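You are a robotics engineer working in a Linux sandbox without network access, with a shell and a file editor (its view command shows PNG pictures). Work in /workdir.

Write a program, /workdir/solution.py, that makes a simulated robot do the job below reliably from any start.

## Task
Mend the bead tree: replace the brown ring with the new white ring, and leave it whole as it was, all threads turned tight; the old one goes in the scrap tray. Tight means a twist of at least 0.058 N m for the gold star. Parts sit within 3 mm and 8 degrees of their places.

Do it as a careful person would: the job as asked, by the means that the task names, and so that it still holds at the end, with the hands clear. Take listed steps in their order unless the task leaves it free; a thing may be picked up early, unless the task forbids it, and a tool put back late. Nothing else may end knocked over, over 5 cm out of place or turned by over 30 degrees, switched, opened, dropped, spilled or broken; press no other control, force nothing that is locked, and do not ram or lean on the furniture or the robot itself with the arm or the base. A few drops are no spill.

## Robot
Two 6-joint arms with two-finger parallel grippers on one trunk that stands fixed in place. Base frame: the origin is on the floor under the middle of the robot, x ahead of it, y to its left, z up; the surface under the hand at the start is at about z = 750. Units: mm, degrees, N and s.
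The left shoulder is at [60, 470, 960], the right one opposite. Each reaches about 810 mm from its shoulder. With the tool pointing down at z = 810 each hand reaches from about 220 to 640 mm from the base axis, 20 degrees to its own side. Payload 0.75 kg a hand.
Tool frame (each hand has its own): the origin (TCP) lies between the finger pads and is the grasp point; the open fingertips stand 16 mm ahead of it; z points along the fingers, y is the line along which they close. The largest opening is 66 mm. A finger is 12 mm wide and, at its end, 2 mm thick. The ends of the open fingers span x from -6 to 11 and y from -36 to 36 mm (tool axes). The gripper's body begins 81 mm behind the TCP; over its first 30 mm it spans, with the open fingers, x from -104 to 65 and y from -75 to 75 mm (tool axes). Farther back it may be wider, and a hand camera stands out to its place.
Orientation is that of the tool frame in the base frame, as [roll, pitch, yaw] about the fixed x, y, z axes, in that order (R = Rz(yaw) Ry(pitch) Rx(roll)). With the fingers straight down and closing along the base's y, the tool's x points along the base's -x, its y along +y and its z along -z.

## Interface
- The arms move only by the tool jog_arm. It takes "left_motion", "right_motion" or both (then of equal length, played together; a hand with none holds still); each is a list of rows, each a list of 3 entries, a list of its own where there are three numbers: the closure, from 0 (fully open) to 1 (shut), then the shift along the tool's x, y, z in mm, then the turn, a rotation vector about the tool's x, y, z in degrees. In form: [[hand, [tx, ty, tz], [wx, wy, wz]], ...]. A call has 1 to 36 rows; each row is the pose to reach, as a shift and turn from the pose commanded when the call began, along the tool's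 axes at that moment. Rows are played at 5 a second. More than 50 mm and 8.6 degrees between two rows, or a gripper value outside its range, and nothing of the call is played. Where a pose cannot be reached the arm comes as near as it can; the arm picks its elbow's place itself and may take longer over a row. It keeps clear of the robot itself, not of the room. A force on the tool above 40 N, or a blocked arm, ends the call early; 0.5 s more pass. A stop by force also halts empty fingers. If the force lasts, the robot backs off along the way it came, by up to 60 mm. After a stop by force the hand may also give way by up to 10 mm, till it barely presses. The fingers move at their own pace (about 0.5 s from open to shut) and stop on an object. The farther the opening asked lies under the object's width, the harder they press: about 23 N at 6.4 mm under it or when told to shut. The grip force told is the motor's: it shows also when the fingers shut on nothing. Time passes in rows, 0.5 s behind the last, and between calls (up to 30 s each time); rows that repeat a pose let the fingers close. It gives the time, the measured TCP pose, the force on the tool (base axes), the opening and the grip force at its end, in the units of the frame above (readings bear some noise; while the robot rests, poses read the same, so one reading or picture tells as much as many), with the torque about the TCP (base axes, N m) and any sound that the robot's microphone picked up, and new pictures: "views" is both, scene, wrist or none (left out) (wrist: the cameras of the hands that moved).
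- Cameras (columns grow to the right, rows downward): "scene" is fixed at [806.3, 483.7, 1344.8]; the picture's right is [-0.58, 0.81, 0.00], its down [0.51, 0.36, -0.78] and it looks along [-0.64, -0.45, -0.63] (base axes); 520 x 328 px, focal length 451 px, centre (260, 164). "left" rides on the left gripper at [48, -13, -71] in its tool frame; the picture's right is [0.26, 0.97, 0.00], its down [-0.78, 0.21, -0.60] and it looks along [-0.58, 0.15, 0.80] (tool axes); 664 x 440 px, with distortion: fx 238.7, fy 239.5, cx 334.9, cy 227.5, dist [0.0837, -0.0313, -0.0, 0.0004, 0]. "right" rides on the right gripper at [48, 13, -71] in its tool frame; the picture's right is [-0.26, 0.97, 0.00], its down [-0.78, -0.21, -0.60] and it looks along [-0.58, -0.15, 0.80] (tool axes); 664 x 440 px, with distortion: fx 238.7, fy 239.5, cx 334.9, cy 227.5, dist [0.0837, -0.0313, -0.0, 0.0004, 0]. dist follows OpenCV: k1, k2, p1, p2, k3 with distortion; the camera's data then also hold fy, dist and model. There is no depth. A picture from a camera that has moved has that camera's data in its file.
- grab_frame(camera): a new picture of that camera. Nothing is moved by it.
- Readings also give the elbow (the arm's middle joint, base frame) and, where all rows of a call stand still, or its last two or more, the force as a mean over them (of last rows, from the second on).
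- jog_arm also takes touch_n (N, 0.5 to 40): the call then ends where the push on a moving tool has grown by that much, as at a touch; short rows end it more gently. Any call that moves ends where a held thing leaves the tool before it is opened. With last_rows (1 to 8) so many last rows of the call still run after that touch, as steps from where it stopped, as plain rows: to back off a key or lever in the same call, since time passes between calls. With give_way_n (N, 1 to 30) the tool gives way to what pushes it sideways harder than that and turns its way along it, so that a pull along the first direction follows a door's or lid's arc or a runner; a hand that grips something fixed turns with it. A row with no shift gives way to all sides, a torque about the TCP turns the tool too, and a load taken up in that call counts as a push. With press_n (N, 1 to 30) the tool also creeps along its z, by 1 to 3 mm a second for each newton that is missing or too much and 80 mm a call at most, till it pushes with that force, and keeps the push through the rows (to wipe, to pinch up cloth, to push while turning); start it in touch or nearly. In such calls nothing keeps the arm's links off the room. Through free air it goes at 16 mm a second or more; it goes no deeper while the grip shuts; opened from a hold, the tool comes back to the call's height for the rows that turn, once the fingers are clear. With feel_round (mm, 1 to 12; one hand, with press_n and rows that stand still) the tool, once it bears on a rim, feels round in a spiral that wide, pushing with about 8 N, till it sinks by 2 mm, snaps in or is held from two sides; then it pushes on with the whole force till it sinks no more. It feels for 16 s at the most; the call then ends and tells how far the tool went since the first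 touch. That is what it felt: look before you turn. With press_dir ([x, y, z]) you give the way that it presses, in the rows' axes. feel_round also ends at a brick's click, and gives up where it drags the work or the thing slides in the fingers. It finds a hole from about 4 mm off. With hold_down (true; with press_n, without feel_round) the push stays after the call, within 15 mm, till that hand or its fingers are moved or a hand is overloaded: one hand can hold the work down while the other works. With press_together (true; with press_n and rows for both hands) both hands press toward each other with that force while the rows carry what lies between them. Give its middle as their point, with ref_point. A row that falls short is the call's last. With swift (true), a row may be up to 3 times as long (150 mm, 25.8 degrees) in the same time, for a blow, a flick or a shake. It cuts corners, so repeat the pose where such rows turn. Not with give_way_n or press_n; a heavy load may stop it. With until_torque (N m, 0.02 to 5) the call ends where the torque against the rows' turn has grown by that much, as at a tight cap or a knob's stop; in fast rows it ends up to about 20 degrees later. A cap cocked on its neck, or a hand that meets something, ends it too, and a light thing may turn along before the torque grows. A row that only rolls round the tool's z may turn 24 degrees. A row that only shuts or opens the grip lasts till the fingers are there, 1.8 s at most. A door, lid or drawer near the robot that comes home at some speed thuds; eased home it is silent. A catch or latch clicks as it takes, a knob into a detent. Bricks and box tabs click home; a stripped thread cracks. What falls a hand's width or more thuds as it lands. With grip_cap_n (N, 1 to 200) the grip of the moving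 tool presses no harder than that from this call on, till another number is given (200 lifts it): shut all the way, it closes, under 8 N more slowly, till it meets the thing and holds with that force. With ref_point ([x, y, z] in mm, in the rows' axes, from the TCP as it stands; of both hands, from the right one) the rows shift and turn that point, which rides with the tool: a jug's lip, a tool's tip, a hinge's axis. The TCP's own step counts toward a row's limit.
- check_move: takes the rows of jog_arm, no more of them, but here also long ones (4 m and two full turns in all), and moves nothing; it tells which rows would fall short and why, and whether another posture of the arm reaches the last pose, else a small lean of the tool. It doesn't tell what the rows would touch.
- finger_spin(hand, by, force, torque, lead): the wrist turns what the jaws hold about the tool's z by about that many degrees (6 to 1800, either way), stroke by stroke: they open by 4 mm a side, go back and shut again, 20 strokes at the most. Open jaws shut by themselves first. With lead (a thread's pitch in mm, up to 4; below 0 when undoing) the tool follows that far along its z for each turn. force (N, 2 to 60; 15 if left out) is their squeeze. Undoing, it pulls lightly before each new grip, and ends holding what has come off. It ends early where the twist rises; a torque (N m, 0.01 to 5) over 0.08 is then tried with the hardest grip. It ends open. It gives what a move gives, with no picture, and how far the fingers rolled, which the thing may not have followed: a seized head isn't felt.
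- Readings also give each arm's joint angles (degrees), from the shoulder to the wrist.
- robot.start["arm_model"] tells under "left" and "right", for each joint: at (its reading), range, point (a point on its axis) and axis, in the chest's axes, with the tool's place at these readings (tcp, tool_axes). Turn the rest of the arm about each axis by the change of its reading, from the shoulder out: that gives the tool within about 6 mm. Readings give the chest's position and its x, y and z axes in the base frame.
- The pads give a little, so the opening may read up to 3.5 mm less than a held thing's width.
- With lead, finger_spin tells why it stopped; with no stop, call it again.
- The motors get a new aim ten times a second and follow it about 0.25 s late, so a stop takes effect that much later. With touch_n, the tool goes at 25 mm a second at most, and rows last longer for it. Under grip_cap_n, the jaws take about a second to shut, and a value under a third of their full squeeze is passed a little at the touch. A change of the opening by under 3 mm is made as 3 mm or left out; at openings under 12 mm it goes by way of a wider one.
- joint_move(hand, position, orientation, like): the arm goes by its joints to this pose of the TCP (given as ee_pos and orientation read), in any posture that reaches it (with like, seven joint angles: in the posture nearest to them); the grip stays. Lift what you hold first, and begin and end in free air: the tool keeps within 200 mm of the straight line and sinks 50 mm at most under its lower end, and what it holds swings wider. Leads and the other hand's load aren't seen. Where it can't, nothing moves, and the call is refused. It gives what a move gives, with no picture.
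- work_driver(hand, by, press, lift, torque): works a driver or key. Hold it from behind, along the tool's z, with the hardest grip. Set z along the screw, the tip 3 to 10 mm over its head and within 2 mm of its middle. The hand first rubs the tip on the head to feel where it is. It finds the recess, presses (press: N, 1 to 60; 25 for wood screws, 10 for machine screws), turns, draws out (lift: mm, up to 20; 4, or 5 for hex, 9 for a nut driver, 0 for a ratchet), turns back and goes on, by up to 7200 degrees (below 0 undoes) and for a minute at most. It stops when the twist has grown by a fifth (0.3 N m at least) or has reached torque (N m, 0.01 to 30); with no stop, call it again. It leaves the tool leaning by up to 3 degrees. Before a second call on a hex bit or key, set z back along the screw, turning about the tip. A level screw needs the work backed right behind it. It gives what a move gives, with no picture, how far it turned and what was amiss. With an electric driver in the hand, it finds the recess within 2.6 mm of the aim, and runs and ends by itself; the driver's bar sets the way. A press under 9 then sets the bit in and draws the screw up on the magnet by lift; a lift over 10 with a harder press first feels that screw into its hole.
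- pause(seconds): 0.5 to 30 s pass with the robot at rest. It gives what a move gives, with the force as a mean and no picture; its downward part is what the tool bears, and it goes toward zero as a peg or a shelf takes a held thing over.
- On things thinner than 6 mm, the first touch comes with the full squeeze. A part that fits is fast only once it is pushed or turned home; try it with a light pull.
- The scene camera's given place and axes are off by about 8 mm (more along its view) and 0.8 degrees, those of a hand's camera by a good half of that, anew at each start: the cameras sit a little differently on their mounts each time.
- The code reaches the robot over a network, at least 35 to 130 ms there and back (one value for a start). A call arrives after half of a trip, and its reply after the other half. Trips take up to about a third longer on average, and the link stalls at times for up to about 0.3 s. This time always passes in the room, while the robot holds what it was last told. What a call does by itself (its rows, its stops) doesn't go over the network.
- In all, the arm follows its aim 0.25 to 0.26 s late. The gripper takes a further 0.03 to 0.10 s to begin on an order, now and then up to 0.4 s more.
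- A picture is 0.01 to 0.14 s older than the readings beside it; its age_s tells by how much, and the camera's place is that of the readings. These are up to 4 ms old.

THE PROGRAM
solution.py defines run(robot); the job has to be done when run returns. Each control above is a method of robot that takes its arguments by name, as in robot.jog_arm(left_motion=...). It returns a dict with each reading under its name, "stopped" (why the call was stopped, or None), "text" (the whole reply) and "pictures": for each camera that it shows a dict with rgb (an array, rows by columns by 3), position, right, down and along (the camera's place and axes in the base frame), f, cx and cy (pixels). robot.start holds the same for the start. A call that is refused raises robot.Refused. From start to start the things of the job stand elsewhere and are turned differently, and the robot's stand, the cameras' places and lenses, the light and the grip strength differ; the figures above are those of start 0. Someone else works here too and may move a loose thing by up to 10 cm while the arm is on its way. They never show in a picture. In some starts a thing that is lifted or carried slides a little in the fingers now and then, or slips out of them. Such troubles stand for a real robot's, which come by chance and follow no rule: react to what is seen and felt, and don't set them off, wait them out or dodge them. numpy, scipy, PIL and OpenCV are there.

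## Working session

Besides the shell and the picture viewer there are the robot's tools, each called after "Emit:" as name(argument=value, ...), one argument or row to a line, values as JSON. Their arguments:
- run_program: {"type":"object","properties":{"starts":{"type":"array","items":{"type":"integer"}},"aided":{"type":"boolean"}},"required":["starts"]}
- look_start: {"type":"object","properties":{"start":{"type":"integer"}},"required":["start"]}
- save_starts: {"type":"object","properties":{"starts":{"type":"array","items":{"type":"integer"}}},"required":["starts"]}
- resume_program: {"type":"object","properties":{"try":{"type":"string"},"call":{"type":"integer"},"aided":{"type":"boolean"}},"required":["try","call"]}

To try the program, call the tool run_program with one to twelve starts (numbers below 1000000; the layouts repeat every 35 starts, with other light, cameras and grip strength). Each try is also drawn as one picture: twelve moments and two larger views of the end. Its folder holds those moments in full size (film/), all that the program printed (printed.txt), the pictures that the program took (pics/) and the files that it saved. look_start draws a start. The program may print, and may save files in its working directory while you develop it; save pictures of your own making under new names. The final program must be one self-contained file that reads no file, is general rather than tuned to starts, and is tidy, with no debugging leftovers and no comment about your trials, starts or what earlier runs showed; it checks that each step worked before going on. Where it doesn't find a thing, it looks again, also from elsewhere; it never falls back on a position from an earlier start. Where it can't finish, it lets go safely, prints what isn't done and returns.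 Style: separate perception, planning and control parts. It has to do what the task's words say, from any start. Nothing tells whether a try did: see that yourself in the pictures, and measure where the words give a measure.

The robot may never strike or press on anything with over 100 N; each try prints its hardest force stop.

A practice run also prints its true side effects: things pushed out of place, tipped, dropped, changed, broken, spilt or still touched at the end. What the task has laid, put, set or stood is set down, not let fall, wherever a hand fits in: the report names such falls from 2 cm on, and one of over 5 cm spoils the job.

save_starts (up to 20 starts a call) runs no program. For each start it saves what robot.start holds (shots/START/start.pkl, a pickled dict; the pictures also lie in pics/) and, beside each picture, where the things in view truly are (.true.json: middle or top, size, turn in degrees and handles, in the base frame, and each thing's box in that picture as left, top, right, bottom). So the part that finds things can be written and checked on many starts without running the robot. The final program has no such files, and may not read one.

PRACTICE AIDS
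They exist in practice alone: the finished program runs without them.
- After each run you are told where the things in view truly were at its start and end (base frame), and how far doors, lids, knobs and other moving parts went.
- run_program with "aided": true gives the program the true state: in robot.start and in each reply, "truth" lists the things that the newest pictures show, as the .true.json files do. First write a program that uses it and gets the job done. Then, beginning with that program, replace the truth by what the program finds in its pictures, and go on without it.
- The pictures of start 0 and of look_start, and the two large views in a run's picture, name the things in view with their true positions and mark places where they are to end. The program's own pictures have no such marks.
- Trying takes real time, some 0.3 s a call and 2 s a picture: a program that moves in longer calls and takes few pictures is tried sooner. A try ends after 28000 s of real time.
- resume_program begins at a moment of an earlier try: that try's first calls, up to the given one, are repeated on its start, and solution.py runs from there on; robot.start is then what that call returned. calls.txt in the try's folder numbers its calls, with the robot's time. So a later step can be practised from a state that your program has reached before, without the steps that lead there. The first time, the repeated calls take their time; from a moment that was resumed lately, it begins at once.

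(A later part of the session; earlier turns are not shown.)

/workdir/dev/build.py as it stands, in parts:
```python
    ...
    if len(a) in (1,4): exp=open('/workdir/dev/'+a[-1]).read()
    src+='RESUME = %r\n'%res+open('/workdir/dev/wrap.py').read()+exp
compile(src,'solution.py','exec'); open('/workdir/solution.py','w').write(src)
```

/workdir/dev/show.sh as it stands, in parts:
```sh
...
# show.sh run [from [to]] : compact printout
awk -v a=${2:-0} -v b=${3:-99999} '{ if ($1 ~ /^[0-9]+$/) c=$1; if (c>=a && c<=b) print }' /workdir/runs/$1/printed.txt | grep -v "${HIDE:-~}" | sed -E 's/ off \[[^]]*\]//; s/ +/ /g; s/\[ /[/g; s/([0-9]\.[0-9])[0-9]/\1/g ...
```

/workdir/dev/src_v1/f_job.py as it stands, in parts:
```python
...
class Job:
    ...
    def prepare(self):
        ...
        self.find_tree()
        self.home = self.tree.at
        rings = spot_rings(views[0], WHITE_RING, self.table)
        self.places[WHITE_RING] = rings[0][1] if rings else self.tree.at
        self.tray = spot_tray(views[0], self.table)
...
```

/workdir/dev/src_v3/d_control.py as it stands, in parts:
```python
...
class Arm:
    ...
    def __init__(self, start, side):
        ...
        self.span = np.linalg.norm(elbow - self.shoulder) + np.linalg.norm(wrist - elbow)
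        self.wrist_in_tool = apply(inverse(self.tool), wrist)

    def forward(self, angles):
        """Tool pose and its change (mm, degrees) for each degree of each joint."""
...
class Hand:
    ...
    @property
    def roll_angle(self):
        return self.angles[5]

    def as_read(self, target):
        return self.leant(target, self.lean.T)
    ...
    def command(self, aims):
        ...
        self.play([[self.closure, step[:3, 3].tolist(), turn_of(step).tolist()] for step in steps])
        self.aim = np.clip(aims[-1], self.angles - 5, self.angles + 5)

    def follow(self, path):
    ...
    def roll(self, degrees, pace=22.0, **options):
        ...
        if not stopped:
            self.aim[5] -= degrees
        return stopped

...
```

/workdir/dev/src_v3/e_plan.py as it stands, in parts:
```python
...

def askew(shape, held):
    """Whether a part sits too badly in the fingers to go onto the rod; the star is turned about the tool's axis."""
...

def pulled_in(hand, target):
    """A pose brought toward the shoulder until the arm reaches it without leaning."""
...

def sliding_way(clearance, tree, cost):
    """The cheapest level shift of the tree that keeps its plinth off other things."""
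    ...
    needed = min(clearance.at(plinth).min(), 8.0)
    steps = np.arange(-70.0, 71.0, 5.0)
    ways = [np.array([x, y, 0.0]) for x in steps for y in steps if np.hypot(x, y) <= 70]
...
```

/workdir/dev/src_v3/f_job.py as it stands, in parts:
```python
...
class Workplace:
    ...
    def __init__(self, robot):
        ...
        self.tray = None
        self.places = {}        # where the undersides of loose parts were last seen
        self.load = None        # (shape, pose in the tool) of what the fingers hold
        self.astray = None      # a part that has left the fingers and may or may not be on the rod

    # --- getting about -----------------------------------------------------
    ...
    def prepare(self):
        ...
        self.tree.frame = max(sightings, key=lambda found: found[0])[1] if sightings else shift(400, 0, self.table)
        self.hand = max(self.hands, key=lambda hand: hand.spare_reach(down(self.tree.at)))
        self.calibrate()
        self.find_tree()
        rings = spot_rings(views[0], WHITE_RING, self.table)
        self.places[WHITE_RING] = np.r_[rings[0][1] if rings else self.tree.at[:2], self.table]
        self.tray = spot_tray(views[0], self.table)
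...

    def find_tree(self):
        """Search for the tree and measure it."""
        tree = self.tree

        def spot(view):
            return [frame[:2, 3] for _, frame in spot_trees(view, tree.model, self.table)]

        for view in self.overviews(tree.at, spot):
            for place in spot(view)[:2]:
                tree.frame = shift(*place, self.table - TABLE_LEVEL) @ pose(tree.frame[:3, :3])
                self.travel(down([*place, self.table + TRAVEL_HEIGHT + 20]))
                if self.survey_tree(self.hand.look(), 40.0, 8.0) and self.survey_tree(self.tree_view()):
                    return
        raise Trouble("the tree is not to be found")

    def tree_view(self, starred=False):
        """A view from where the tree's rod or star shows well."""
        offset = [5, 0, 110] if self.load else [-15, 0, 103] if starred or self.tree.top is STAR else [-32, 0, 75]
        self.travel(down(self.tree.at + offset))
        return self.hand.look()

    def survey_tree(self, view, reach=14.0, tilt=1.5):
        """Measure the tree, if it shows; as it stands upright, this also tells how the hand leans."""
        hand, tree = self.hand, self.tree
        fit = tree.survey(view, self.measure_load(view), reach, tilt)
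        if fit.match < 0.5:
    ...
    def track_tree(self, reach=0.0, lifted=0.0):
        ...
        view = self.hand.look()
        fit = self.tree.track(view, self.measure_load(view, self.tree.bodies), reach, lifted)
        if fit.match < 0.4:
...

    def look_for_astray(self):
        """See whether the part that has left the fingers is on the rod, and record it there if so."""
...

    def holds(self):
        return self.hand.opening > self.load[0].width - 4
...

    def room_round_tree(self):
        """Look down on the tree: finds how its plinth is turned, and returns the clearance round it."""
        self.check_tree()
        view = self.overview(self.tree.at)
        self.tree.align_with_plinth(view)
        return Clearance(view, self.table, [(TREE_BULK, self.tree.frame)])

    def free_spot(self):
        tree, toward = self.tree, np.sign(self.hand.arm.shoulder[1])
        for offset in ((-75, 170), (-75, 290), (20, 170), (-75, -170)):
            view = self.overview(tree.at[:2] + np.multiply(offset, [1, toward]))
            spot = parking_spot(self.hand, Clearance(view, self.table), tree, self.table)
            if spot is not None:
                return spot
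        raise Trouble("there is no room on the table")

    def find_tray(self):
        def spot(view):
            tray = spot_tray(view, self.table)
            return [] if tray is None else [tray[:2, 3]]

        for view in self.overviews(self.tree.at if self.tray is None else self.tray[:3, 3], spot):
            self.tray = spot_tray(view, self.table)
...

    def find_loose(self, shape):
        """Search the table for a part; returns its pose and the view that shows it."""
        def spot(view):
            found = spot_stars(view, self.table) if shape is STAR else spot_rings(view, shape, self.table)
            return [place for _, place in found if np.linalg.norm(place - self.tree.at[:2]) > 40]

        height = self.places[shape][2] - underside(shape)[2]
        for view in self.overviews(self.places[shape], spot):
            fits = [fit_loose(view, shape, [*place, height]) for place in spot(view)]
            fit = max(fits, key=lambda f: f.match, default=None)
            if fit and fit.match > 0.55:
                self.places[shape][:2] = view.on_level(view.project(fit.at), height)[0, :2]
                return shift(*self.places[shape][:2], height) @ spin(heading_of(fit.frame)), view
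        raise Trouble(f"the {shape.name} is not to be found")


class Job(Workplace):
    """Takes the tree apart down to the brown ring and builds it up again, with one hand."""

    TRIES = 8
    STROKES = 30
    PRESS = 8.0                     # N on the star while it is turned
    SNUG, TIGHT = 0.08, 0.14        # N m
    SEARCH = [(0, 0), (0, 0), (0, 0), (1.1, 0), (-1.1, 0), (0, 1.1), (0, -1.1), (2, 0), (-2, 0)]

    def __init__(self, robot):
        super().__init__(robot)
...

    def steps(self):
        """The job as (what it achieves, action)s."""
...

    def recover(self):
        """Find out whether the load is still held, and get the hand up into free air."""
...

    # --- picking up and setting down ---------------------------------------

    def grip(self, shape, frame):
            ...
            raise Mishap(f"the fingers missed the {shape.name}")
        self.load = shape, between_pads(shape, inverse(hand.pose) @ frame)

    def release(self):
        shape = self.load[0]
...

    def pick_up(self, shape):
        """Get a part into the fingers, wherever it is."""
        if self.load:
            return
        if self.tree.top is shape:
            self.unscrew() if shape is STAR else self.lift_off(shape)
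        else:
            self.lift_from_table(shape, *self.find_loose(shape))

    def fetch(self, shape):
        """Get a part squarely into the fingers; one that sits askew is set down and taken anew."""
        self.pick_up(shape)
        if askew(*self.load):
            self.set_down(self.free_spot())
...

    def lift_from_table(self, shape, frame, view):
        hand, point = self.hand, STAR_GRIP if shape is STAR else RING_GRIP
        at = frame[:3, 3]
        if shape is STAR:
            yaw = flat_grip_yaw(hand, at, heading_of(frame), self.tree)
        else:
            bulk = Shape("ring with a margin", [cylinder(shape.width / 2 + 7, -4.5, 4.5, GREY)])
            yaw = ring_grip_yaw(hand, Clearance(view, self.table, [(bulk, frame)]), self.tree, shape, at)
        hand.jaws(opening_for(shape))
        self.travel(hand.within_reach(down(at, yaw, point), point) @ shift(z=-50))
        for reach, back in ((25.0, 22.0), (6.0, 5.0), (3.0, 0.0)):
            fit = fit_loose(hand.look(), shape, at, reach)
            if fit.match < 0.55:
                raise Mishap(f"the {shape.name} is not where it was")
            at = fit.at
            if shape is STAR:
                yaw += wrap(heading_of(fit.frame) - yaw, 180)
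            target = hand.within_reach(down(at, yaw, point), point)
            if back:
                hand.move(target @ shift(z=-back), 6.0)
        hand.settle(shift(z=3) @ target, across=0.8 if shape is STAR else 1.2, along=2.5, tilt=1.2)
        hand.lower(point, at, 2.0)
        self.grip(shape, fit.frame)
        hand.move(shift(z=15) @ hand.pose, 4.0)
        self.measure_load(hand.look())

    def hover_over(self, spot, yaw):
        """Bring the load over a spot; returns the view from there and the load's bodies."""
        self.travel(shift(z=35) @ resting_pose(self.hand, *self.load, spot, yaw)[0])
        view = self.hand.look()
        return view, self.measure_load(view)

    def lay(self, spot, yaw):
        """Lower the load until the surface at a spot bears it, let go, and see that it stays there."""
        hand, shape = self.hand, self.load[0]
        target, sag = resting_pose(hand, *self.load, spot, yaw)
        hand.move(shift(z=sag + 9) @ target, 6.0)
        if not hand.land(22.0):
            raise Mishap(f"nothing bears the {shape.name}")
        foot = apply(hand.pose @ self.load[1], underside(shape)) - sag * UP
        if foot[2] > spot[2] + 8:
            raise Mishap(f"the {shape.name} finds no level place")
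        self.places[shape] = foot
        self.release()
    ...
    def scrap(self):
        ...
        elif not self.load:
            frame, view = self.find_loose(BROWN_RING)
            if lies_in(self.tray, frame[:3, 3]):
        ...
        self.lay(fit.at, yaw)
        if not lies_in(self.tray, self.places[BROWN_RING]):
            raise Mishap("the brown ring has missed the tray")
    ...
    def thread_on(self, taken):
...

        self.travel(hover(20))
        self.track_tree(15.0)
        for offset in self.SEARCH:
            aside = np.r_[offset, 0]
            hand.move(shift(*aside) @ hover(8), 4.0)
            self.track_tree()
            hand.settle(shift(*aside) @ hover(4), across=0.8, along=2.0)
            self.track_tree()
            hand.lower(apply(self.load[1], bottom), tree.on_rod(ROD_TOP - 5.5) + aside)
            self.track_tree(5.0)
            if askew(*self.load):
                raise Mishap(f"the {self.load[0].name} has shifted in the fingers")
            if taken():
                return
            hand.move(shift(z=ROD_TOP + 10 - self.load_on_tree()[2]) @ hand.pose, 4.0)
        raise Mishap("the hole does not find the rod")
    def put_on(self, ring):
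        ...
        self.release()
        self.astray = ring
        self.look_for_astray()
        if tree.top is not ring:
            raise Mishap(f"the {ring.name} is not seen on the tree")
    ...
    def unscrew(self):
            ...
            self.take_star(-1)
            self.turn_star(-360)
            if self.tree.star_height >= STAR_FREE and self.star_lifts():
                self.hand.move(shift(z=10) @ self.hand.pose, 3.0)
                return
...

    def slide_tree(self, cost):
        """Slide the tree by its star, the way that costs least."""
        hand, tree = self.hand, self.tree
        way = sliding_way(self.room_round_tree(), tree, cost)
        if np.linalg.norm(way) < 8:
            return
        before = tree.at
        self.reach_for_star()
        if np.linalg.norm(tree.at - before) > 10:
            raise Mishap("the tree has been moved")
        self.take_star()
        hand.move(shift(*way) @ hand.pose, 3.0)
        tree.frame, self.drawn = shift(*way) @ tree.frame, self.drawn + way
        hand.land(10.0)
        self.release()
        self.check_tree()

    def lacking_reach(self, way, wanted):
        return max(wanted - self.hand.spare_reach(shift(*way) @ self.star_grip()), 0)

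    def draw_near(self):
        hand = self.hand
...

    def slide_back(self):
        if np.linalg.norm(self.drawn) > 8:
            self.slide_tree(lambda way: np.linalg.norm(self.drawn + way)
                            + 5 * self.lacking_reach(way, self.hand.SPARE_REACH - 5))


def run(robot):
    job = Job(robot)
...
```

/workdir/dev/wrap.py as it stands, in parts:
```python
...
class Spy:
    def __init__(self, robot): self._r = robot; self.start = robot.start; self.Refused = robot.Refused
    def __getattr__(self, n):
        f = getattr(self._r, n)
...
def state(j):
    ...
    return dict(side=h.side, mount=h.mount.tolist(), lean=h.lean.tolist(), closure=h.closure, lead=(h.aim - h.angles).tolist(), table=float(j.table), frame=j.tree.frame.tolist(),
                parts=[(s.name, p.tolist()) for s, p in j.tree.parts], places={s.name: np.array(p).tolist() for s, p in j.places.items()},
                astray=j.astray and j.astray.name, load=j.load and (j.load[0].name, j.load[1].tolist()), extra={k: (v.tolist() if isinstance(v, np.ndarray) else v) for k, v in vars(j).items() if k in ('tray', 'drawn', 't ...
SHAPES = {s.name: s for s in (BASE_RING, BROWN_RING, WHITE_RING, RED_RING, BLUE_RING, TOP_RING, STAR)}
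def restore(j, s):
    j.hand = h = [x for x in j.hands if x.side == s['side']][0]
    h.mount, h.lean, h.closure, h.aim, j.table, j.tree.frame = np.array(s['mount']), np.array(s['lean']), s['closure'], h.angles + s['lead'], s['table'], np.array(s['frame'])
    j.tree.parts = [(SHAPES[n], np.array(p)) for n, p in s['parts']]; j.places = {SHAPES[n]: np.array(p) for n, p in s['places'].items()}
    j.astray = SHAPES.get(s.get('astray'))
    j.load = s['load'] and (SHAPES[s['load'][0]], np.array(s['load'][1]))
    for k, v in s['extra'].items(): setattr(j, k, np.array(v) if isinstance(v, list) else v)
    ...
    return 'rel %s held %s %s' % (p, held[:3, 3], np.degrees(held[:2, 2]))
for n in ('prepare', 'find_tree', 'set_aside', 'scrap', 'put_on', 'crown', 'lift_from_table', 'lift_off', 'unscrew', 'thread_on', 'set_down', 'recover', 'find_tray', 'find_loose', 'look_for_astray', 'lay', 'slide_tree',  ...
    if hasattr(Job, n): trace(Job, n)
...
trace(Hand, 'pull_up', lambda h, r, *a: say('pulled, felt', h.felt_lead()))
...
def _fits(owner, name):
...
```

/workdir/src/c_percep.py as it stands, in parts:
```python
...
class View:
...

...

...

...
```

```bash
cd /workdir; cat > dev/ed.py <<'E'
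def sub(path, old, new):
    s=open(path).read(); assert s.count(old)==1,(path,old[:70],s.count(old))
    open(path,'w').write(s.replace(old,new))
def between(path, a, b, new):
    s=open(path).read(); assert s.count(a)==1,(path,a,s.count(a)); i=s.index(a); j=s.index(b,i) if b else len(s)
    open(path,'w').write(s[:i]+new+s[j:])
A,B,C,D,P,J=['/workdir/src/%s.py'%n for n in 'a_head b_models c_percep d_control e_plan f_job'.split()]
E
python3 - <<'E'
exec(open('/workdir/dev/ed.py').read())
# control
sub(D,'''        self.wrist_in_tool = apply(inverse(self.tool), wrist)
''','''        self.wrist_in_tool = apply(inverse(self.tool), wrist)
        self.roll_sense = -np.sign(self.axes[5] @ self.tool[:3, 2])     # the arms mirror each other
''')
sub(D,'''    def roll_angle(self):
        return self.angles[5]
''','''    def roll_angle(self):
        """The last joint's angle, anticlockwise as seen from the wrist."""
        return self.arm.roll_sense * self.angles[5]
''')
sub(D,'''        self.aim = np.clip(aims[-1], self.angles - 5, self.angles + 5)
''','''        self.note_aim(aims[-1])

    def note_aim(self, aim):
        self.aim = np.clip(aim, self.angles - 3, self.angles + 3)
''')
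sub(D,'''            self.aim[5] -= degrees
''','''            self.note_aim(self.aim - [0, 0, 0, 0, 0, self.arm.roll_sense * degrees])
''')
# perception
between(C,'class Clearance:','        marks = cv2.morph','''def plain_table(view, table, ignored=()):
    """The cells of the overhead grid that a view shows as plain table, or behind ignored bodies."""
    above = Overhead(view, table)
    shade = cv2.GaussianBlur(np.log(view.grey + 10), (0, 0), 1.0)
    slope = np.hypot(cv2.Sobel(shade, -1, 1, 0), cv2.Sobel(shade, -1, 0, 1)) / 8
    tint = np.linalg.norm(view.tint, axis=2) / (view.grey + 10)
    plain = (above.grey > 0.5) & (above.redraw(slope) < 0.045) & (above.redraw(tint) < 0.16)
    return plain | (cast(ignored, view.eye, unit(above.points - view.eye).reshape(-1, 3))[2] >= 0).reshape(plain.shape)


class Clearance:
    """How far each place on the table lies from anything that isn't plain table."""

    def __init__(self, plain):
''')
sub(C,"cv2.DIST_L2, 5) * above.CELL","cv2.DIST_L2, 5) * Overhead.CELL")
between(C,'def fit_loose(','class Tree:','''def fit_loose(view, shape, at, reach=12.0):
    """Fit a part that rests level near a point, at whatever turn.

    The standing star is too slim to tell its distance from afar, so its height is taken as given.
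    """
    parts, fits = [(shape, np.eye(4))], []
    for heading in np.arange(0, shape.period, 60 if len(shape.balls) else 24):
        frame, _ = slide(view, shift(*at) @ spin(heading), parts, reach=reach,
                         depths=(0,) if shape is STAR else (-8, 0, 8))
        if shape is STAR:
            frame[:3, 3] = view.on_level(view.project(frame[:3, 3]), at[2])[0]
        elif shape.ball_colour in VIVID:
            frame = frame @ best_spins(view, frame, parts)[0][1]
        fits.append(refine(view, frame, parts, spread=(5, 5, 0.02 if shape is STAR else 5, 2, 2, 20)))
    return max(fits, key=lambda fit: fit.match)


def fit_held(view, shape, frame, others=()):
    """Fit a part in the fingers: near where it was if it matches there, else wherever it has slid.

    The star, seen edge on, shows its depth and tilt only against a plain ground.
    """
    parts, spread = [(shape, np.eye(4))], (1.5, 1.5, 1.5, 2, 2, 5)
    if shape is STAR:
        backed = (cast(others, view.eye, unit(outline(shape, frame, view.eye)[0] - view.eye))[2] >= 0).any()
        spread = (0.1, 0.1, 0.02, 0.1, 0.3, 0.1) if backed else (2, 1, 1.5, 0.1, 3, 0.1)
    fit = refine(view, frame, parts, others, spread, reaches=(4, 3, 2, 1.5))
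    if fit.match > 0.6:
        return fit
    frame, _ = slide(view, frame, parts, others, 10.0, (-4, 0, 4))
    slid = refine(view, frame, parts, others, (4, 4, 4, 10, 10, 15))
    return slid if slid.match > fit.match + 0.1 else fit


''')
between(C,'    def topped_by(','    def track(','''    def lacks_top(self, view):
        """Whether a view shows the tree without the part that is recorded on top."""
        shorter = copy(self)
        shorter.parts = self.parts[:-1]
        without, with_it = (tree.survey(view, [], 14.0, 1.5).edges.match(len(tree.parts) - 1)
                            for tree in (shorter, self))
        return without > max(with_it, 0.35)

''')
sub(C,'''    @property
    def model(self):''','''    @property
    def thread_left(self):
        """Degrees by which the star has still to be undone to be surely free."""
        return 360 * (STAR_FREE - self.star_height) / PITCH

    @property
    def model(self):''')
# planning
between(P,'def askew(','def pulled_in','''def pitched(tool, point, degrees):
    """A tool pose leant about the line along which the fingers close, camera side down."""
    return tool @ shift(*point) @ pose(turn([0, -degrees, 0])) @ shift(*-point)


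def askew(shape, held):
    """Whether a part sits too badly in the fingers to go onto the rod; the star is turned about the tool's axis."""
    tilt = angle_between(held[:3, 2], -UP)
    return tilt > 5 or abs(held[0, 3]) > 2 or held[2, 3] > STAR_GRIP[2] + 6 if shape is STAR else tilt > 10


''')
between(P,'def sliding_way(','    steps = np.arange(-70','''def open_place(hand, clearance, table):
    """The widest bare place where the hand can lean far to both sides, and the heading across the arm there."""
    places = Overhead.GRID.reshape(-1, 2)
    outward = places - hand.arm.shoulder[:2]
    room = np.minimum(clearance.at(places), 125) - 0.5 * np.maximum(abs(np.linalg.norm(outward, axis=1) - 380) - 50, 0)
    best = room.argmax()
    if room[best] < 80:
        raise Trouble("there is no room to stand the star up")
    return np.r_[places[best], table], np.degrees(np.arctan2(*outward[best, ::-1])) + 90


def sliding_way(clearance, frame, cost):
    """The cheapest level shift of the tree in a frame that keeps its plinth off other things."""
    plinth = apply(frame, PLINTH_TOP).reshape(-1, 3)
    needed = np.clip(clearance.at(plinth).min() - 2, 1, 8)
''')
# job
sub(J,'''        self.places = {}        # where the undersides of loose parts were last seen
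        self.load = None        # (shape, pose in the tool) of what the fingers hold
        self.astray = None      # a part that has left the fingers and may or may not be on the rod
''','''        self.home = self.tree.at    # where the tree would stand had the hand never shifted it
        self.places = {}            # where the undersides of loose parts were last seen, by name
        self.load = None            # (shape, pose in the tool) of what the fingers hold
        self.doubt = False          # the part recorded on top of the tree may not be there
''')
sub(J,'''        self.hand = max(self.hands, key=lambda hand: hand.spare_reach(down(self.tree.at)))
''','''        self.home = self.tree.at
        self.hand = max(self.hands, key=lambda hand: hand.spare_reach(down(self.tree.at)))
''')
sub(J,"self.places[WHITE_RING] = ","self.places[WHITE_RING.name] = ")
between(J,'    def find_tree(self):','    def survey_tree','''    def find_tree(self):
        """Search for the tree and measure it."""
        tree, shifted = self.tree, self.tree.at - self.home

        def spot(view):
            return [frame[:2, 3] for _, frame in spot_trees(view, tree.model, self.table)]

        try:
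            for view in self.overviews(tree.at, spot):
                for place in spot(view)[:2]:
                    tree.frame = shift(*place, self.table - TABLE_LEVEL) @ pose(tree.frame[:3, :3])
                    self.travel(down([*place, self.table + TRAVEL_HEIGHT + 20]))
                    if self.survey_tree(self.hand.look(), 40.0, 8.0) and self.survey_tree(self.tree_view()):
                        return
        finally:
            self.home = tree.at - shifted
        raise Trouble("the tree is not to be found")

    def tree_view(self):
        """A view from where the tree's rod or star shows well."""
        offset = [5, 0, 110] if self.load else [-15, 0, 103] if self.tree.top is STAR else [-32, 0, 75]
        self.travel(down(self.tree.at + offset))
        return self.hand.look()

''')
sub(J,"tree.survey(view, self.measure_load(view), reach, tilt)","tree.survey(view, self.measure_load(view), reach, tilt)")
sub(J,"self.measure_load(view, self.tree.bodies), reach, lifted)","self.measure_load(view), reach, lifted)")
between(J,'    def look_for_astray(','    def holds(','''    def check_top(self):
        """Strike the top part from the tree's record if it isn't there."""
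        if self.tree.lacks_top(self.tree_view()):
            self.tree.parts.pop()
        self.doubt = False

    def measure_load(self, view):
        """Bring the load's pose in the tool up to date; returns it as a list of bodies."""
        if not self.load:
            return []
        shape, held = self.load
        fit = fit_held(view, shape, self.hand.pose @ held, self.tree.bodies)
        if fit.match < 0.35 or not self.holds():
            raise Mishap(f"the {shape.name} is not seen in the fingers")
        self.load = shape, inverse(self.hand.pose) @ fit.frame
        return fit.bodies

''')
between(J,'    def room_round_tree(','    def find_tray(','''    def room_round_tree(self):
        """Look down on the tree; returns the clearance round it and its plinth's pose in that view."""
        self.check_tree()
        above = down(self.tree.at + [-10, 0, TABLE_LEVEL + OVERVIEW_HEIGHT])
        self.travel(self.hand.within_reach(above, apply(inverse(above), self.tree.at)))
        view = self.hand.look()
        plinth = self.tree.plinth_in(view)
        return Clearance(plain_table(view, self.table, [(PLINTH_BULK, plinth), (TREE_CONE, plinth)])), plinth

    def views_beside_tree(self):
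        toward = np.sign(self.hand.arm.shoulder[1])
        for x, y in ((-75, 170), (-75, 290), (20, 170), (-75, -170)):
            yield self.overview(self.tree.at[:2] + [x, y * toward])

    def free_spot(self):
        for view in self.views_beside_tree():
            spot = parking_spot(self.hand, Clearance(plain_table(view, self.table)), self.tree, self.table)
            if spot is not None:
                return spot
        raise Trouble("there is no room on the table")

''')
between(J,'    def find_loose(','class Job(','''    def find_loose(self, shape):
        """Search the table for a part; returns its shape as it rests, its pose and the view that shows it."""
        def spot(view):
            found = spot_stars(view, self.table) if shape is STAR else spot_rings(view, shape, self.table)
            return [place for _, place in found if np.linalg.norm(place - self.tree.at[:2]) > 25]

        last = self.places.get(shape.name, self.tree.on_rod(TABLE_LEVEL))
        for view in self.overviews(last, spot):
            fits = [fit_loose(view, way, np.r_[place, last[2]] - underside(way))
                    for place in spot(view) for way in ((STAR, FALLEN_STAR) if shape is STAR else (shape,))]
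            fit = max(fits, key=lambda f: f.match, default=None)
            if fit and fit.match > (0.65 if shape is STAR else 0.55):
                way = fit.parts[0][0]
                at = view.on_level(view.project(fit.at), last[2] - underside(way)[2])[0]
                self.places[shape.name] = at + underside(way)
                return way, shift(*at) @ spin(heading_of(fit.frame)), view
        raise Trouble(f"the {shape.name} is not to be found")


''')
between(J,'''    def __init__(self, robot):
        super().__init__(robot)''','    def steps(','')
sub(J,'''    SNUG, TIGHT = 0.08, 0.14        # N m
''','''    SNUG, TIGHT = 0.08, 0.14        # N m
    LAST_TURN = 150.0               # in these last degrees of its thread the star may already be free
    STANDING_UP = (-35.0, 57.0)     # how the hand is pitched to take the fallen star and to stand it
''')
between(J,'    def recover(self):','    # --- picking up','''    def get_clear(self):
        """Find out whether the load is still held, and get the hand up into free air."""
        hand, tree = self.hand, self.tree
        hand.rest()
        if self.load and self.load[0] is tree.top:
            self.load = None
        elif self.load and not self.holds():
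            shape, self.load = self.load[0], None
            self.places[shape.name] = np.r_[hand.pose[:2, 3], self.table]
            if shape is not FALLEN_STAR:
                tree.add(shape)
                self.doubt = True
        if not self.load and hand.closure == 1:
            hand.jaws(hand.opening + 14)
            self.doubt = self.doubt or tree.top is STAR
        self.rise()

    def recover(self):
        self.get_clear()
        if self.doubt:
            self.hand.jaws(FULL_OPENING)
            self.check_top()

    def clear_away(self):
        """Set down whatever is still held, and take the hand out of the way."""
        self.get_clear()
        if self.load:
            self.set_down(self.free_spot())
            self.rise()
        self.withdraw(self.hand)

''')
sub(J,'''        self.load = shape, between_pads(shape, inverse(hand.pose) @ frame)
''','''        self.load = shape, between_pads(shape, inverse(hand.pose) @ frame)
        self.places.pop(shape.name, None)
''')
between(J,'    def pick_up(','    def fetch(','''    def pick_up(self, shape):
        """Get a part into the fingers, wherever it is."""
        if self.tree.top is shape:
            self.unscrew() if shape is STAR else self.lift_off(shape)
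        elif not self.load:
            self.lift_from_table(*self.find_loose(shape))
        if self.load[0] is FALLEN_STAR:
            self.stand_up()
            self.lift_from_table(*self.find_loose(STAR))
        if self.load[0] is not shape:
            raise Mishap("the star has fallen over again")

''')
between(J,'    def lift_from_table(','    def hover_over(','''    def lift_from_table(self, shape, frame, view):
        hand, at = self.hand, frame[:3, 3]
        if shape in (STAR, FALLEN_STAR):
            yaw = flat_grip_yaw(hand, at, heading_of(frame), self.tree)
        else:
            bulk = Shape("ring with a margin", [cylinder(shape.width / 2 + 7, -4.5, 4.5, GREY)])
            yaw = ring_grip_yaw(hand, Clearance(plain_table(view, self.table, [(bulk, frame)])), self.tree, shape, at)
        self.lift(shape, at, yaw)

    def lift(self, shape, at, yaw, pitch=0.0):
        """Close in on a loose part, looking again at each stage, and raise it."""
        hand, point = self.hand, STAR_GRIP if shape is STAR else RING_GRIP

        def grasp():
            return hand.within_reach(pitched(down(at, yaw, point), point, pitch), point)

        hand.jaws(opening_for(shape))
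        self.travel(grasp() @ shift(z=-50))
        for reach, back in ((25.0, 22.0), (6.0, 5.0), (3.0, 0.0)):
            fit = fit_loose(hand.look(), shape, at, reach)
            if fit.match < 0.55:
                raise Mishap(f"the {shape.name} is not where it was")
            at = fit.at
            if shape in (STAR, FALLEN_STAR):
                yaw += wrap(heading_of(fit.frame) - yaw, 180)
            if back:
                hand.move(shift(z=back / 2) @ grasp() @ shift(z=-back / 2), 6.0)
        hand.settle(shift(z=3) @ grasp(), across=0.8 if shape is STAR else 1.2, along=2.5, tilt=1.2)
        hand.lower(point, at, 2.0)
        self.grip(shape, fit.frame)
        hand.move(shift(z=15) @ hand.pose, 4.0)
        self.measure_load(hand.look())

    def stand_up(self):
        """Lay the fallen star in the open, take it with the hand pitched one way and stand it pitched the other."""
        hand = self.hand
        plain = np.any([plain_table(view, self.table) for view in self.views_beside_tree()], axis=0)
        middle, heading = open_place(hand, Clearance(plain), self.table)
        along = turn([0, 0, heading]) @ [60, 0, 0]
        yaw = heading if self.load[1][0, 0] < 0 else heading - 180
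        self.hover_over(middle - along, yaw)
        self.lay(middle - along, yaw)
        self.lift(FALLEN_STAR, self.places[STAR.name] - underside(FALLEN_STAR), heading, self.STANDING_UP[0])
        hold = middle + along + (SIDE_POINTS + 10) * UP
        self.travel(pitched(down(hold, heading, RING_GRIP), RING_GRIP, self.STANDING_UP[1]))
        if not hand.land(18.0):
            raise Mishap("nothing bears the star")
        self.places[STAR.name] = np.r_[apply(hand.pose, RING_GRIP)[:2], self.table]
        self.release()
        hand.move(shift(z=10) @ hand.pose @ shift(z=-25), 6.0)

''')
s=open(J).read()
s=s.replace("self.places[shape] = ","self.places[shape.name] = ").replace("self.places[BROWN_RING]","self.places[BROWN_RING.name]")
s=s.replace('''            frame, view = self.find_loose(BROWN_RING)''','''            _, frame, view = self.find_loose(BROWN_RING)''')
open(J,'w').write(s)
between(J,'''        self.travel(hover(20))''','''            if taken():''','''        for offset in self.SEARCH:
            aside = np.r_[offset, 0]
            self.travel(hover(45))
            self.track_tree(15.0)
            if askew(*self.load):
                raise Mishap(f"the {self.load[0].name} has shifted in the fingers")
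            hand.move(shift(*aside) @ hover(10), 6.0)
            self.track_tree(5.0)
            hand.settle(shift(*aside) @ hover(4), across=0.8, along=2.0)
            self.track_tree()
            hand.lower(apply(self.load[1], bottom), tree.on_rod(ROD_TOP - 5.5) + aside)
            self.track_tree(5.0)
''')
sub(J,'''        self.astray = ring
        self.look_for_astray()
''','''        tree.add(ring)
        self.doubt = True
        self.check_top()
''')
sub(J,'''            self.turn_star(-360)
            if self.tree.star_height >= STAR_FREE and self.star_lifts():
''','''            left, stroke = self.tree.thread_left, self.hand.ROLL_LIMIT - self.hand.roll_angle
            self.turn_star(self.LAST_TURN - left if stroke < left < stroke + self.LAST_TURN else -stroke)
            if self.tree.thread_left < 10 and self.star_lifts():
''')
between(J,'    def slide_tree(','    def lacking_reach(','''    def slide_tree(self, cost):
        """Slide the tree by its star, the way that costs least."""
        hand, tree = self.hand, self.tree
        way = sliding_way(*self.room_round_tree(), cost)
        if np.linalg.norm(way) < 8:
            return
        before = tree.at
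        self.reach_for_star()
        if np.linalg.norm(tree.at - before) > 10:
            raise Mishap("the tree has been moved")
        self.take_star()
        on_tree = inverse(hand.pose) @ tree.frame
        try:
            hand.move(shift(*way) @ hand.pose, 3.0)
        finally:
            tree.frame = shift(*(apply(hand.pose @ on_tree, [0, 0, 0]) - tree.at)[:2]) @ tree.frame
        hand.land(10.0)
        self.release()
        self.check_tree()

''')
between(J,'    def slide_back(','def run(','''    def slide_back(self):
        if np.linalg.norm(self.tree.at - self.home) > 20:
            self.slide_tree(lambda way: np.linalg.norm(self.tree.at + way - self.home)
                            + 5 * self.lacking_reach(way, self.hand.SPARE_REACH - 5))


''')
W='/workdir/dev/wrap.py'
sub(W,"places={s.name: np.array(p).tolist()","places={s: np.array(p).tolist()")
sub(W,"astray=j.astray and j.astray.name, load=j.load and (j.load[0].name,","load=j.load and ('fallen' if j.load[0] is FALLEN_STAR else j.load[0].name,")
sub(W,"('tray', 'drawn', 'tight')","('tray', 'home', 'doubt')")
sub(W,"TOP_RING, STAR)}\n","TOP_RING, STAR)}; SHAPES['fallen'] = FALLEN_STAR\n")
sub(W,"j.places = {SHAPES[n]: np.array(p)","j.places = {n: np.array(p)")
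sub(W,"    j.astray = SHAPES.get(s.get('astray'))\n","    j.home = j.tree.at\n")
sub(W,"'look_for_astray'","'check_top'")
sub(W,"say('plinth heading %.0f' % heading_of(j.tree.frame))","say('plinth heading %.0f' % heading_of(r[1]), 'shifted', j.tree.at - j.home)")
sub(W,"r.parts[0][0].name if not owner else ''","('fallen' if r.parts[0][0] is FALLEN_STAR else r.parts[0][0].name) if not owner else ''")
E
sed -i 's/s\/gold st\/star\//s\/gold sta\\?r\\?\/star\/g; s\/gold st\/star\//' dev/show.sh; sed -i 's/s\/gold sta\\?r\\?\/star\/g/s\/gold star\/star\/g/' dev/show.sh; cat dev/show.sh | tail -1
python3 dev/build.py; grep -n "astray\|drawn\|TREE_BULK\|topped_by" src/*.py
python3 - <<'E'
exec(open('/workdir/dev/lib.py').read())
st=pickle.load(open('/workdir/shots/0/start.pkl','rb'))
print(st['arm_model']['left']['range'],st['arm_model']['right']['range'])
print([h.middle for h in FALLEN_STAR.hulls], min(h.edges[...,2].min() for h in FALLEN_STAR.hulls))
T=pitched(down([400,0,760],0,RING_GRIP),RING_GRIP,57); print(apply(T,[[48,0,-71],[0,0,-100],[-104,0,-81]]))
T=pitched(down([400,0,754.5],0,RING_GRIP),RING_GRIP,-35); print(apply(T,[[48,0,-71],[0,0,-100],[-104,0,-81]]))
E
```

```text
awk -v a=${2:-0} -v b=${3:-99999} '{ if ($1 ~ /^[0-9]+$/) c=$1; if (c>=a && c<=b) print }' /workdir/runs/$1/printed.txt | grep -v "${HIDE:-~}" | sed -E 's/ off \[[^]]*\]//; s/ +/ /g; s/\[ /[/g; s/([0-9]\.[0-9])[0-9]/\1/g; s/gold star/star/g; s/gold st/star/; s/black m/plinth/' | grep -v '^ *$' | cut -c1-${W:-170}
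src/c_percep.py:357:    """A view redrawn as seen from straight above, true to scale for things at one height."""
src/c_percep.py:372:        drawn = sample(image, self.pixels)
src/c_percep.py:373:        drawn[~self.seen] = 0
src/c_percep.py:374:        return drawnTraceback (most recent call last):
  File "<stdin>", line 1, in <module>
  File "<string>", line 4, in <module>
ModuleNotFoundError: No module named 'mont'
```

```bash
cd /workdir; cat > dev/t_x.py <<'E'
import sys; sys.path.insert(0,'/workdir/dev')
exec(open('/workdir/dev/look.py').read())
st=pickle.load(open('/workdir/shots/0/start.pkl','rb'))
print(st['arm_model']['left']['range'],st['arm_model']['right']['range'])
print([h.middle for h in FALLEN_STAR.hulls], min(h.edges[...,2].min() for h in FALLEN_STAR.hulls))
T=pitched(down([400,0,773],0,RING_GRIP),RING_GRIP,57); print(apply(T,[[48,0,-71],[0,0,-100],[-104,0,-81]]))
T=pitched(down([400,0,754.5],0,RING_GRIP),RING_GRIP,-35); print(apply(T,[[48,0,-71],[0,0,-100],[-104,0,-81]]))
L=load('031_start11'); ims=[]
for c in (601,603,607,615):
    e=L[c]; v=entry_view(e); tr=[x for x in e['truth'] if x['name']=='gold star'][0]; tb=e['state']['table']
    sp=spot_stars(v,tb); print(c,tr,[(round(a,2),b) for a,b in sp])
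    for sc,p in sp:
        t0=time.time(); fs=[fit_loose(v,w,np.r_[p,tb]-underside(w)) for w in (STAR,FALLEN_STAR)]
        print('  ',p,['%.2f %s %.0f'%(f.match,f.at,heading_of(f.frame)) for f in fs],'%.1fs'%(time.time()-t0))
        if np.linalg.norm(p-tr['centre'][:2])<30: ims.append(draw(v,[fs[1]],100,3))
montage(ims,4)
E
python3 dev/t_x.py
```

```text
[[-175.0, 175.0], [-104.0, 70.0], [0.0, 0.0], [2.0, 178.0], [-175.0, 175.0], [-105.0, 126.0], [-175.0, 175.0]] [[-175.0, 175.0], [-104.0, 70.0], [0.0, 0.0], [2.0, 178.0], [-175.0, 175.0], [-105.0, 126.0], [-175.0, 175.0]]
[array([-14.25,  -0.  ,   2.18]), array([ 2.22,  0.  , -0.34]), array([-2.39,  6.41,  0.37]), array([-9.84,  3.96,  1.51]), array([-9.84, -3.96,  1.51]), array([-2.39, -6.41,  0.37])] -4.211793860905082
[[303.51   0.   781.41]
 [305.33   0.   837.46]
 [377.91   0.   914.33]]
[[411.77   0.   850.64]
 [467.72   0.   846.86]
 [542.02   0.   771.64]]
601 {'name': 'gold star', 'centre': [406.0, 271.0, 755.0], 'size': [29.0, 14.0, 33.0], 'yaw': 74.0, 'tilt': 99, 'foot_top_z': [745.0, 766.0]} [(1.45, array([406., 274.])), (0.8, array([456., -32.])), (0.45, array([544., 590.])), (0.35, array([398., 568.]))]
   [406. 274.] ['0.42 [401.46 276.16 746.46] 72', '0.90 [400.87 276.62 747.57] 163'] 0.5s
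   [456. -32.] ['0.30 [458.87 -34.4  746.52] 26', '0.34 [461.99 -25.02 769.75] -4'] 0.5s
   [544. 590.] ['0.22 [545.16 577.71 746.53] 16', '0.34 [545.9  584.03 747.44] 28'] 0.5s
   [398. 568.] ['0.43 [396.2  581.74 746.54] 83', '0.37 [413.36 580.99 754.52] 21'] 0.5s
603 {'name': 'gold star', 'centre': [406.0, 271.0, 755.0], 'size': [29.0, 14.0, 33.0], 'yaw': 74.0, 'tilt': 99, 'foot_top_z': [745.0, 766.0]} [(1.44, array([408., 272.])), (1.02, array([738., -94.])), (0.86, array([454., -34.])), (0.46, array([478., 590.]))]
   [408. 272.] ['0.64 [405.66 271.34 746.51] 131', '0.82 [404.53 276.51 743.63] 161'] 0.5s
   [738. -94.] ['0.57 [728.04 -87.7  746.52] -17', '0.63 [740.72 -87.   753.49] 116'] 0.4s
   [454. -34.] ['0.28 [451.94 -41.26 746.5 ] 152', '0.38 [446.51 -29.02 773.9 ] -125'] 0.5s
   [478. 590.] ['0.21 [472.09 574.24 746.52] 96', '0.42 [489.63 581.78 742.63] 9'] 0.5s
607 {'name': 'gold star', 'centre': [406.0, 271.0, 755.0], 'size': [29.0, 14.0, 33.0], 'yaw': 74.0, 'tilt': 99, 'foot_top_z': [745.0, 766.0]} [(1.42, array([408., 274.])), (0.91, array([ 722., -100.])), (0.84, array([642.,  74.]))]
   [408. 274.] ['0.35 [402.92 275.32 746.52] 73', '0.87 [402.18 275.56 748.87] 162'] 0.6s
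   [ 722. -100.] ['0.25 [ 750.7  -123.93  746.52] 146', '0.33 [ 722.52 -112.86  757.44] -134'] 0.4s
   [642.  74.] ['0.33 [664.87  56.93 746.54] 145', '0.44 [654.77  58.97 750.96] 154'] 0.4s
615 {'name': 'gold star', 'centre': [406.0, 271.0, 755.0], 'size': [29.0, 14.0, 33.0], 'yaw': 74.0, 'tilt': 99, 'foot_top_z': [745.0, 766.0]} [(1.46, array([406., 274.])), (0.82, array([452., -32.])), (0.47, array([532., 590.])), (0.36, array([396., 570.]))]
   [406. 274.] ['0.52 [403.68 272.01 746.74] 128', '0.87 [401.51 276.55 746.96] 161'] 0.4s
   [452. -32.] ['0.31 [454.95 -35.01 746.72] 14', '0.33 [446.27 -27.75 773.08] -133'] 0.4s
   [532. 590.] ['0.23 [531.62 575.3  746.72] -5', '0.39 [538.02 587.45 741.58] 22'] 0.4s
   [396. 570.] ['0.45 [396.11 582.   746.82] 81', '0.36 [411.42 571.06 765.03] 20'] 0.4s
```

View /workdir/pics/m.png

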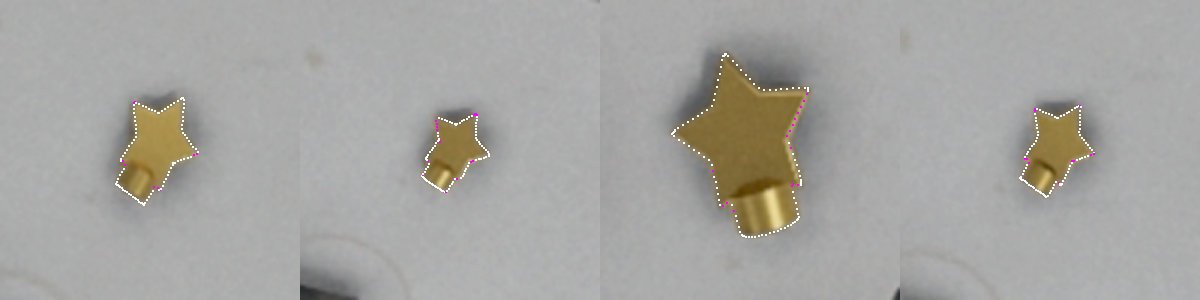

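```bash
cd /workdir; sed -i 's/(0.65 if shape is STAR else 0.55)/(0.72 if shape is STAR else 0.55)/' src/f_job.py; cat > dev/exp.py <<'E'
def EXPERIMENT(robot):
    job = Job(robot); hand = job.hand
    hand.move(shift(z=10) @ hand.pose, 3.0)
    for k, (off, yaw) in enumerate([((-60, 110), 30), ((-110, 130), -70), ((-20, 150), 100)]):
        job.travel(pitched(down([*(job.tree.at[:2] + off), job.table + 80], yaw), np.zeros(3), 25))
        hand.closure = 0.7; hand.robot.jog_arm(**{hand.side + '_motion': [[0.7, [0, 0, 0], [0, 0, 0]]] * 3}); hand.jaws(0)
        job.recover()
        job.attempt(partial(job.fetch, STAR))
        say('GOT', job.load[0].name, job.load[1][:3, 3], _tr(hand.reply, 'gold star'))
E
python3 dev/build.py 031_start0 149 2 exp.py
```

```text
(no output)
```

Emit:
resume_program(
  try="031_start0",
  call=149,
  aided=true,
)

```text
start 0: the program ran to its end; ended at 878 s after 339 calls; force stops 0; side effects: none; picture: runs/032_start0/film.png
truly, at the start (base frame, mm): large green bead ring middle [490.0, 170.0, 788.0], turned -90.0 degrees; white ring middle [407.0, 318.0, 754.0], turned 30.0 degrees; red bead ring middle [490.0, 170.0, 806.0], turned -90.0 degrees; blue bead ring middle [490.0, 170.0, 815.0], turned -90.0 degrees; small green bead ring middle [490.0, 170.0, 824.0], turned -90.0 degrees; gold star middle [490.0, 170.0, 845.0], turned -90.0 degrees; brown ring middle [490.0, 170.0, 797.0], turned -90.0 degrees; scrap tray top [402.0, 128.0, 754.0], turned -95.0 degrees; scrap tray middle [402.0, 128.0, 760.0], turned -95.0 degrees; black marble plinth middle [490.0, 170.0, 793.0], turned -90.0 degrees; bead spoon middle [585.0, 80.0, 757.0], turned -85.0 degrees; tare key middle [594.0, 409.0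, 768.0], slid to -0.0 (shut 0.0, open 2.0); bead sorting dish middle [620.0, 220.0, 763.0], turned -90.0 degrees; zip bag with fine gold chain middle [639.0, -158.0, 751.0], turned -90.0 degrees; steel weighing cup middle [660.0, 325.0, 770.0], turned -90.0 degrees; big-eye needle middle [734.0, 33.0, 860.0], turned -120.0 degrees
truly, at the end (base frame, mm): large green bead ring middle [490.0, 171.0, 788.0], turned -91.0 degrees; white ring middle [407.0, 318.0, 754.0], turned 30.0 degrees; red bead ring middle [490.0, 171.0, 806.0], turned -91.0 degrees; blue bead ring middle [490.0, 171.0, 815.0], turned -91.0 degrees; small green bead ring middle [490.0, 171.0, 824.0], turned -91.0 degrees; gold star middle [458.0, 371.0, 763.0], turned 116.0 degrees; brown ring middle [490.0, 171.0, 797.0], turned -91.0 degrees; scrap tray top [402.0, 128.0, 754.0], turned -95.0 degrees; tare key middle [594.0, 409.0, 768.0], slid to -0.0 (shut 0.0, open 2.0); black marble plinth middle [489.0, 171.0, 793.0], turned -91.0 degrees; steel weighing cup middle [660.0, 325.0, 770.0], turned -90.0 degrees; gram scale middle [648.0, 450.0, 761.0], turned -90.0 degrees; bead sorting dish middle [620.0, 220.0, 763.0], turned -90.0 degrees; scrap tray middle [402.0, 128.0, 760.0], turned -95.0 degrees; navy gift box lid middle [610.0, -335.0, 777.0], turned -90.0 degrees; white pearl pot lid middle [800.0, 410.0, 805.0], turned -90.0 degrees
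truly, parts that move: tare key slides from 0 (shut) to 2 (open) mm: -0 at the start, -0 to -0 on the way, -0 at the end
n flat_grip_yaw
    return min((yaw for yaw in (wrap(heading), wrap(heading + 180)) if fits_wrist(hand, at, yaw)), key=cost)
  File "solution.py", line 1304, in cost
    return 10 * max(25 - clear_of_tree(hand.within_reach(down(at, yaw, FINGERTIPS)), tree), 0) + 0.2 * abs(yaw)
                                       ~~~~~~~~~~~~~~~~~^^^^^^^^^^^^^^^^^^^^^^^^^^^
  File "solution.py", line 997, in within_reach
    raise Trouble("a place is out of reach")
<run_path>.Trouble: a place is out of reach
```

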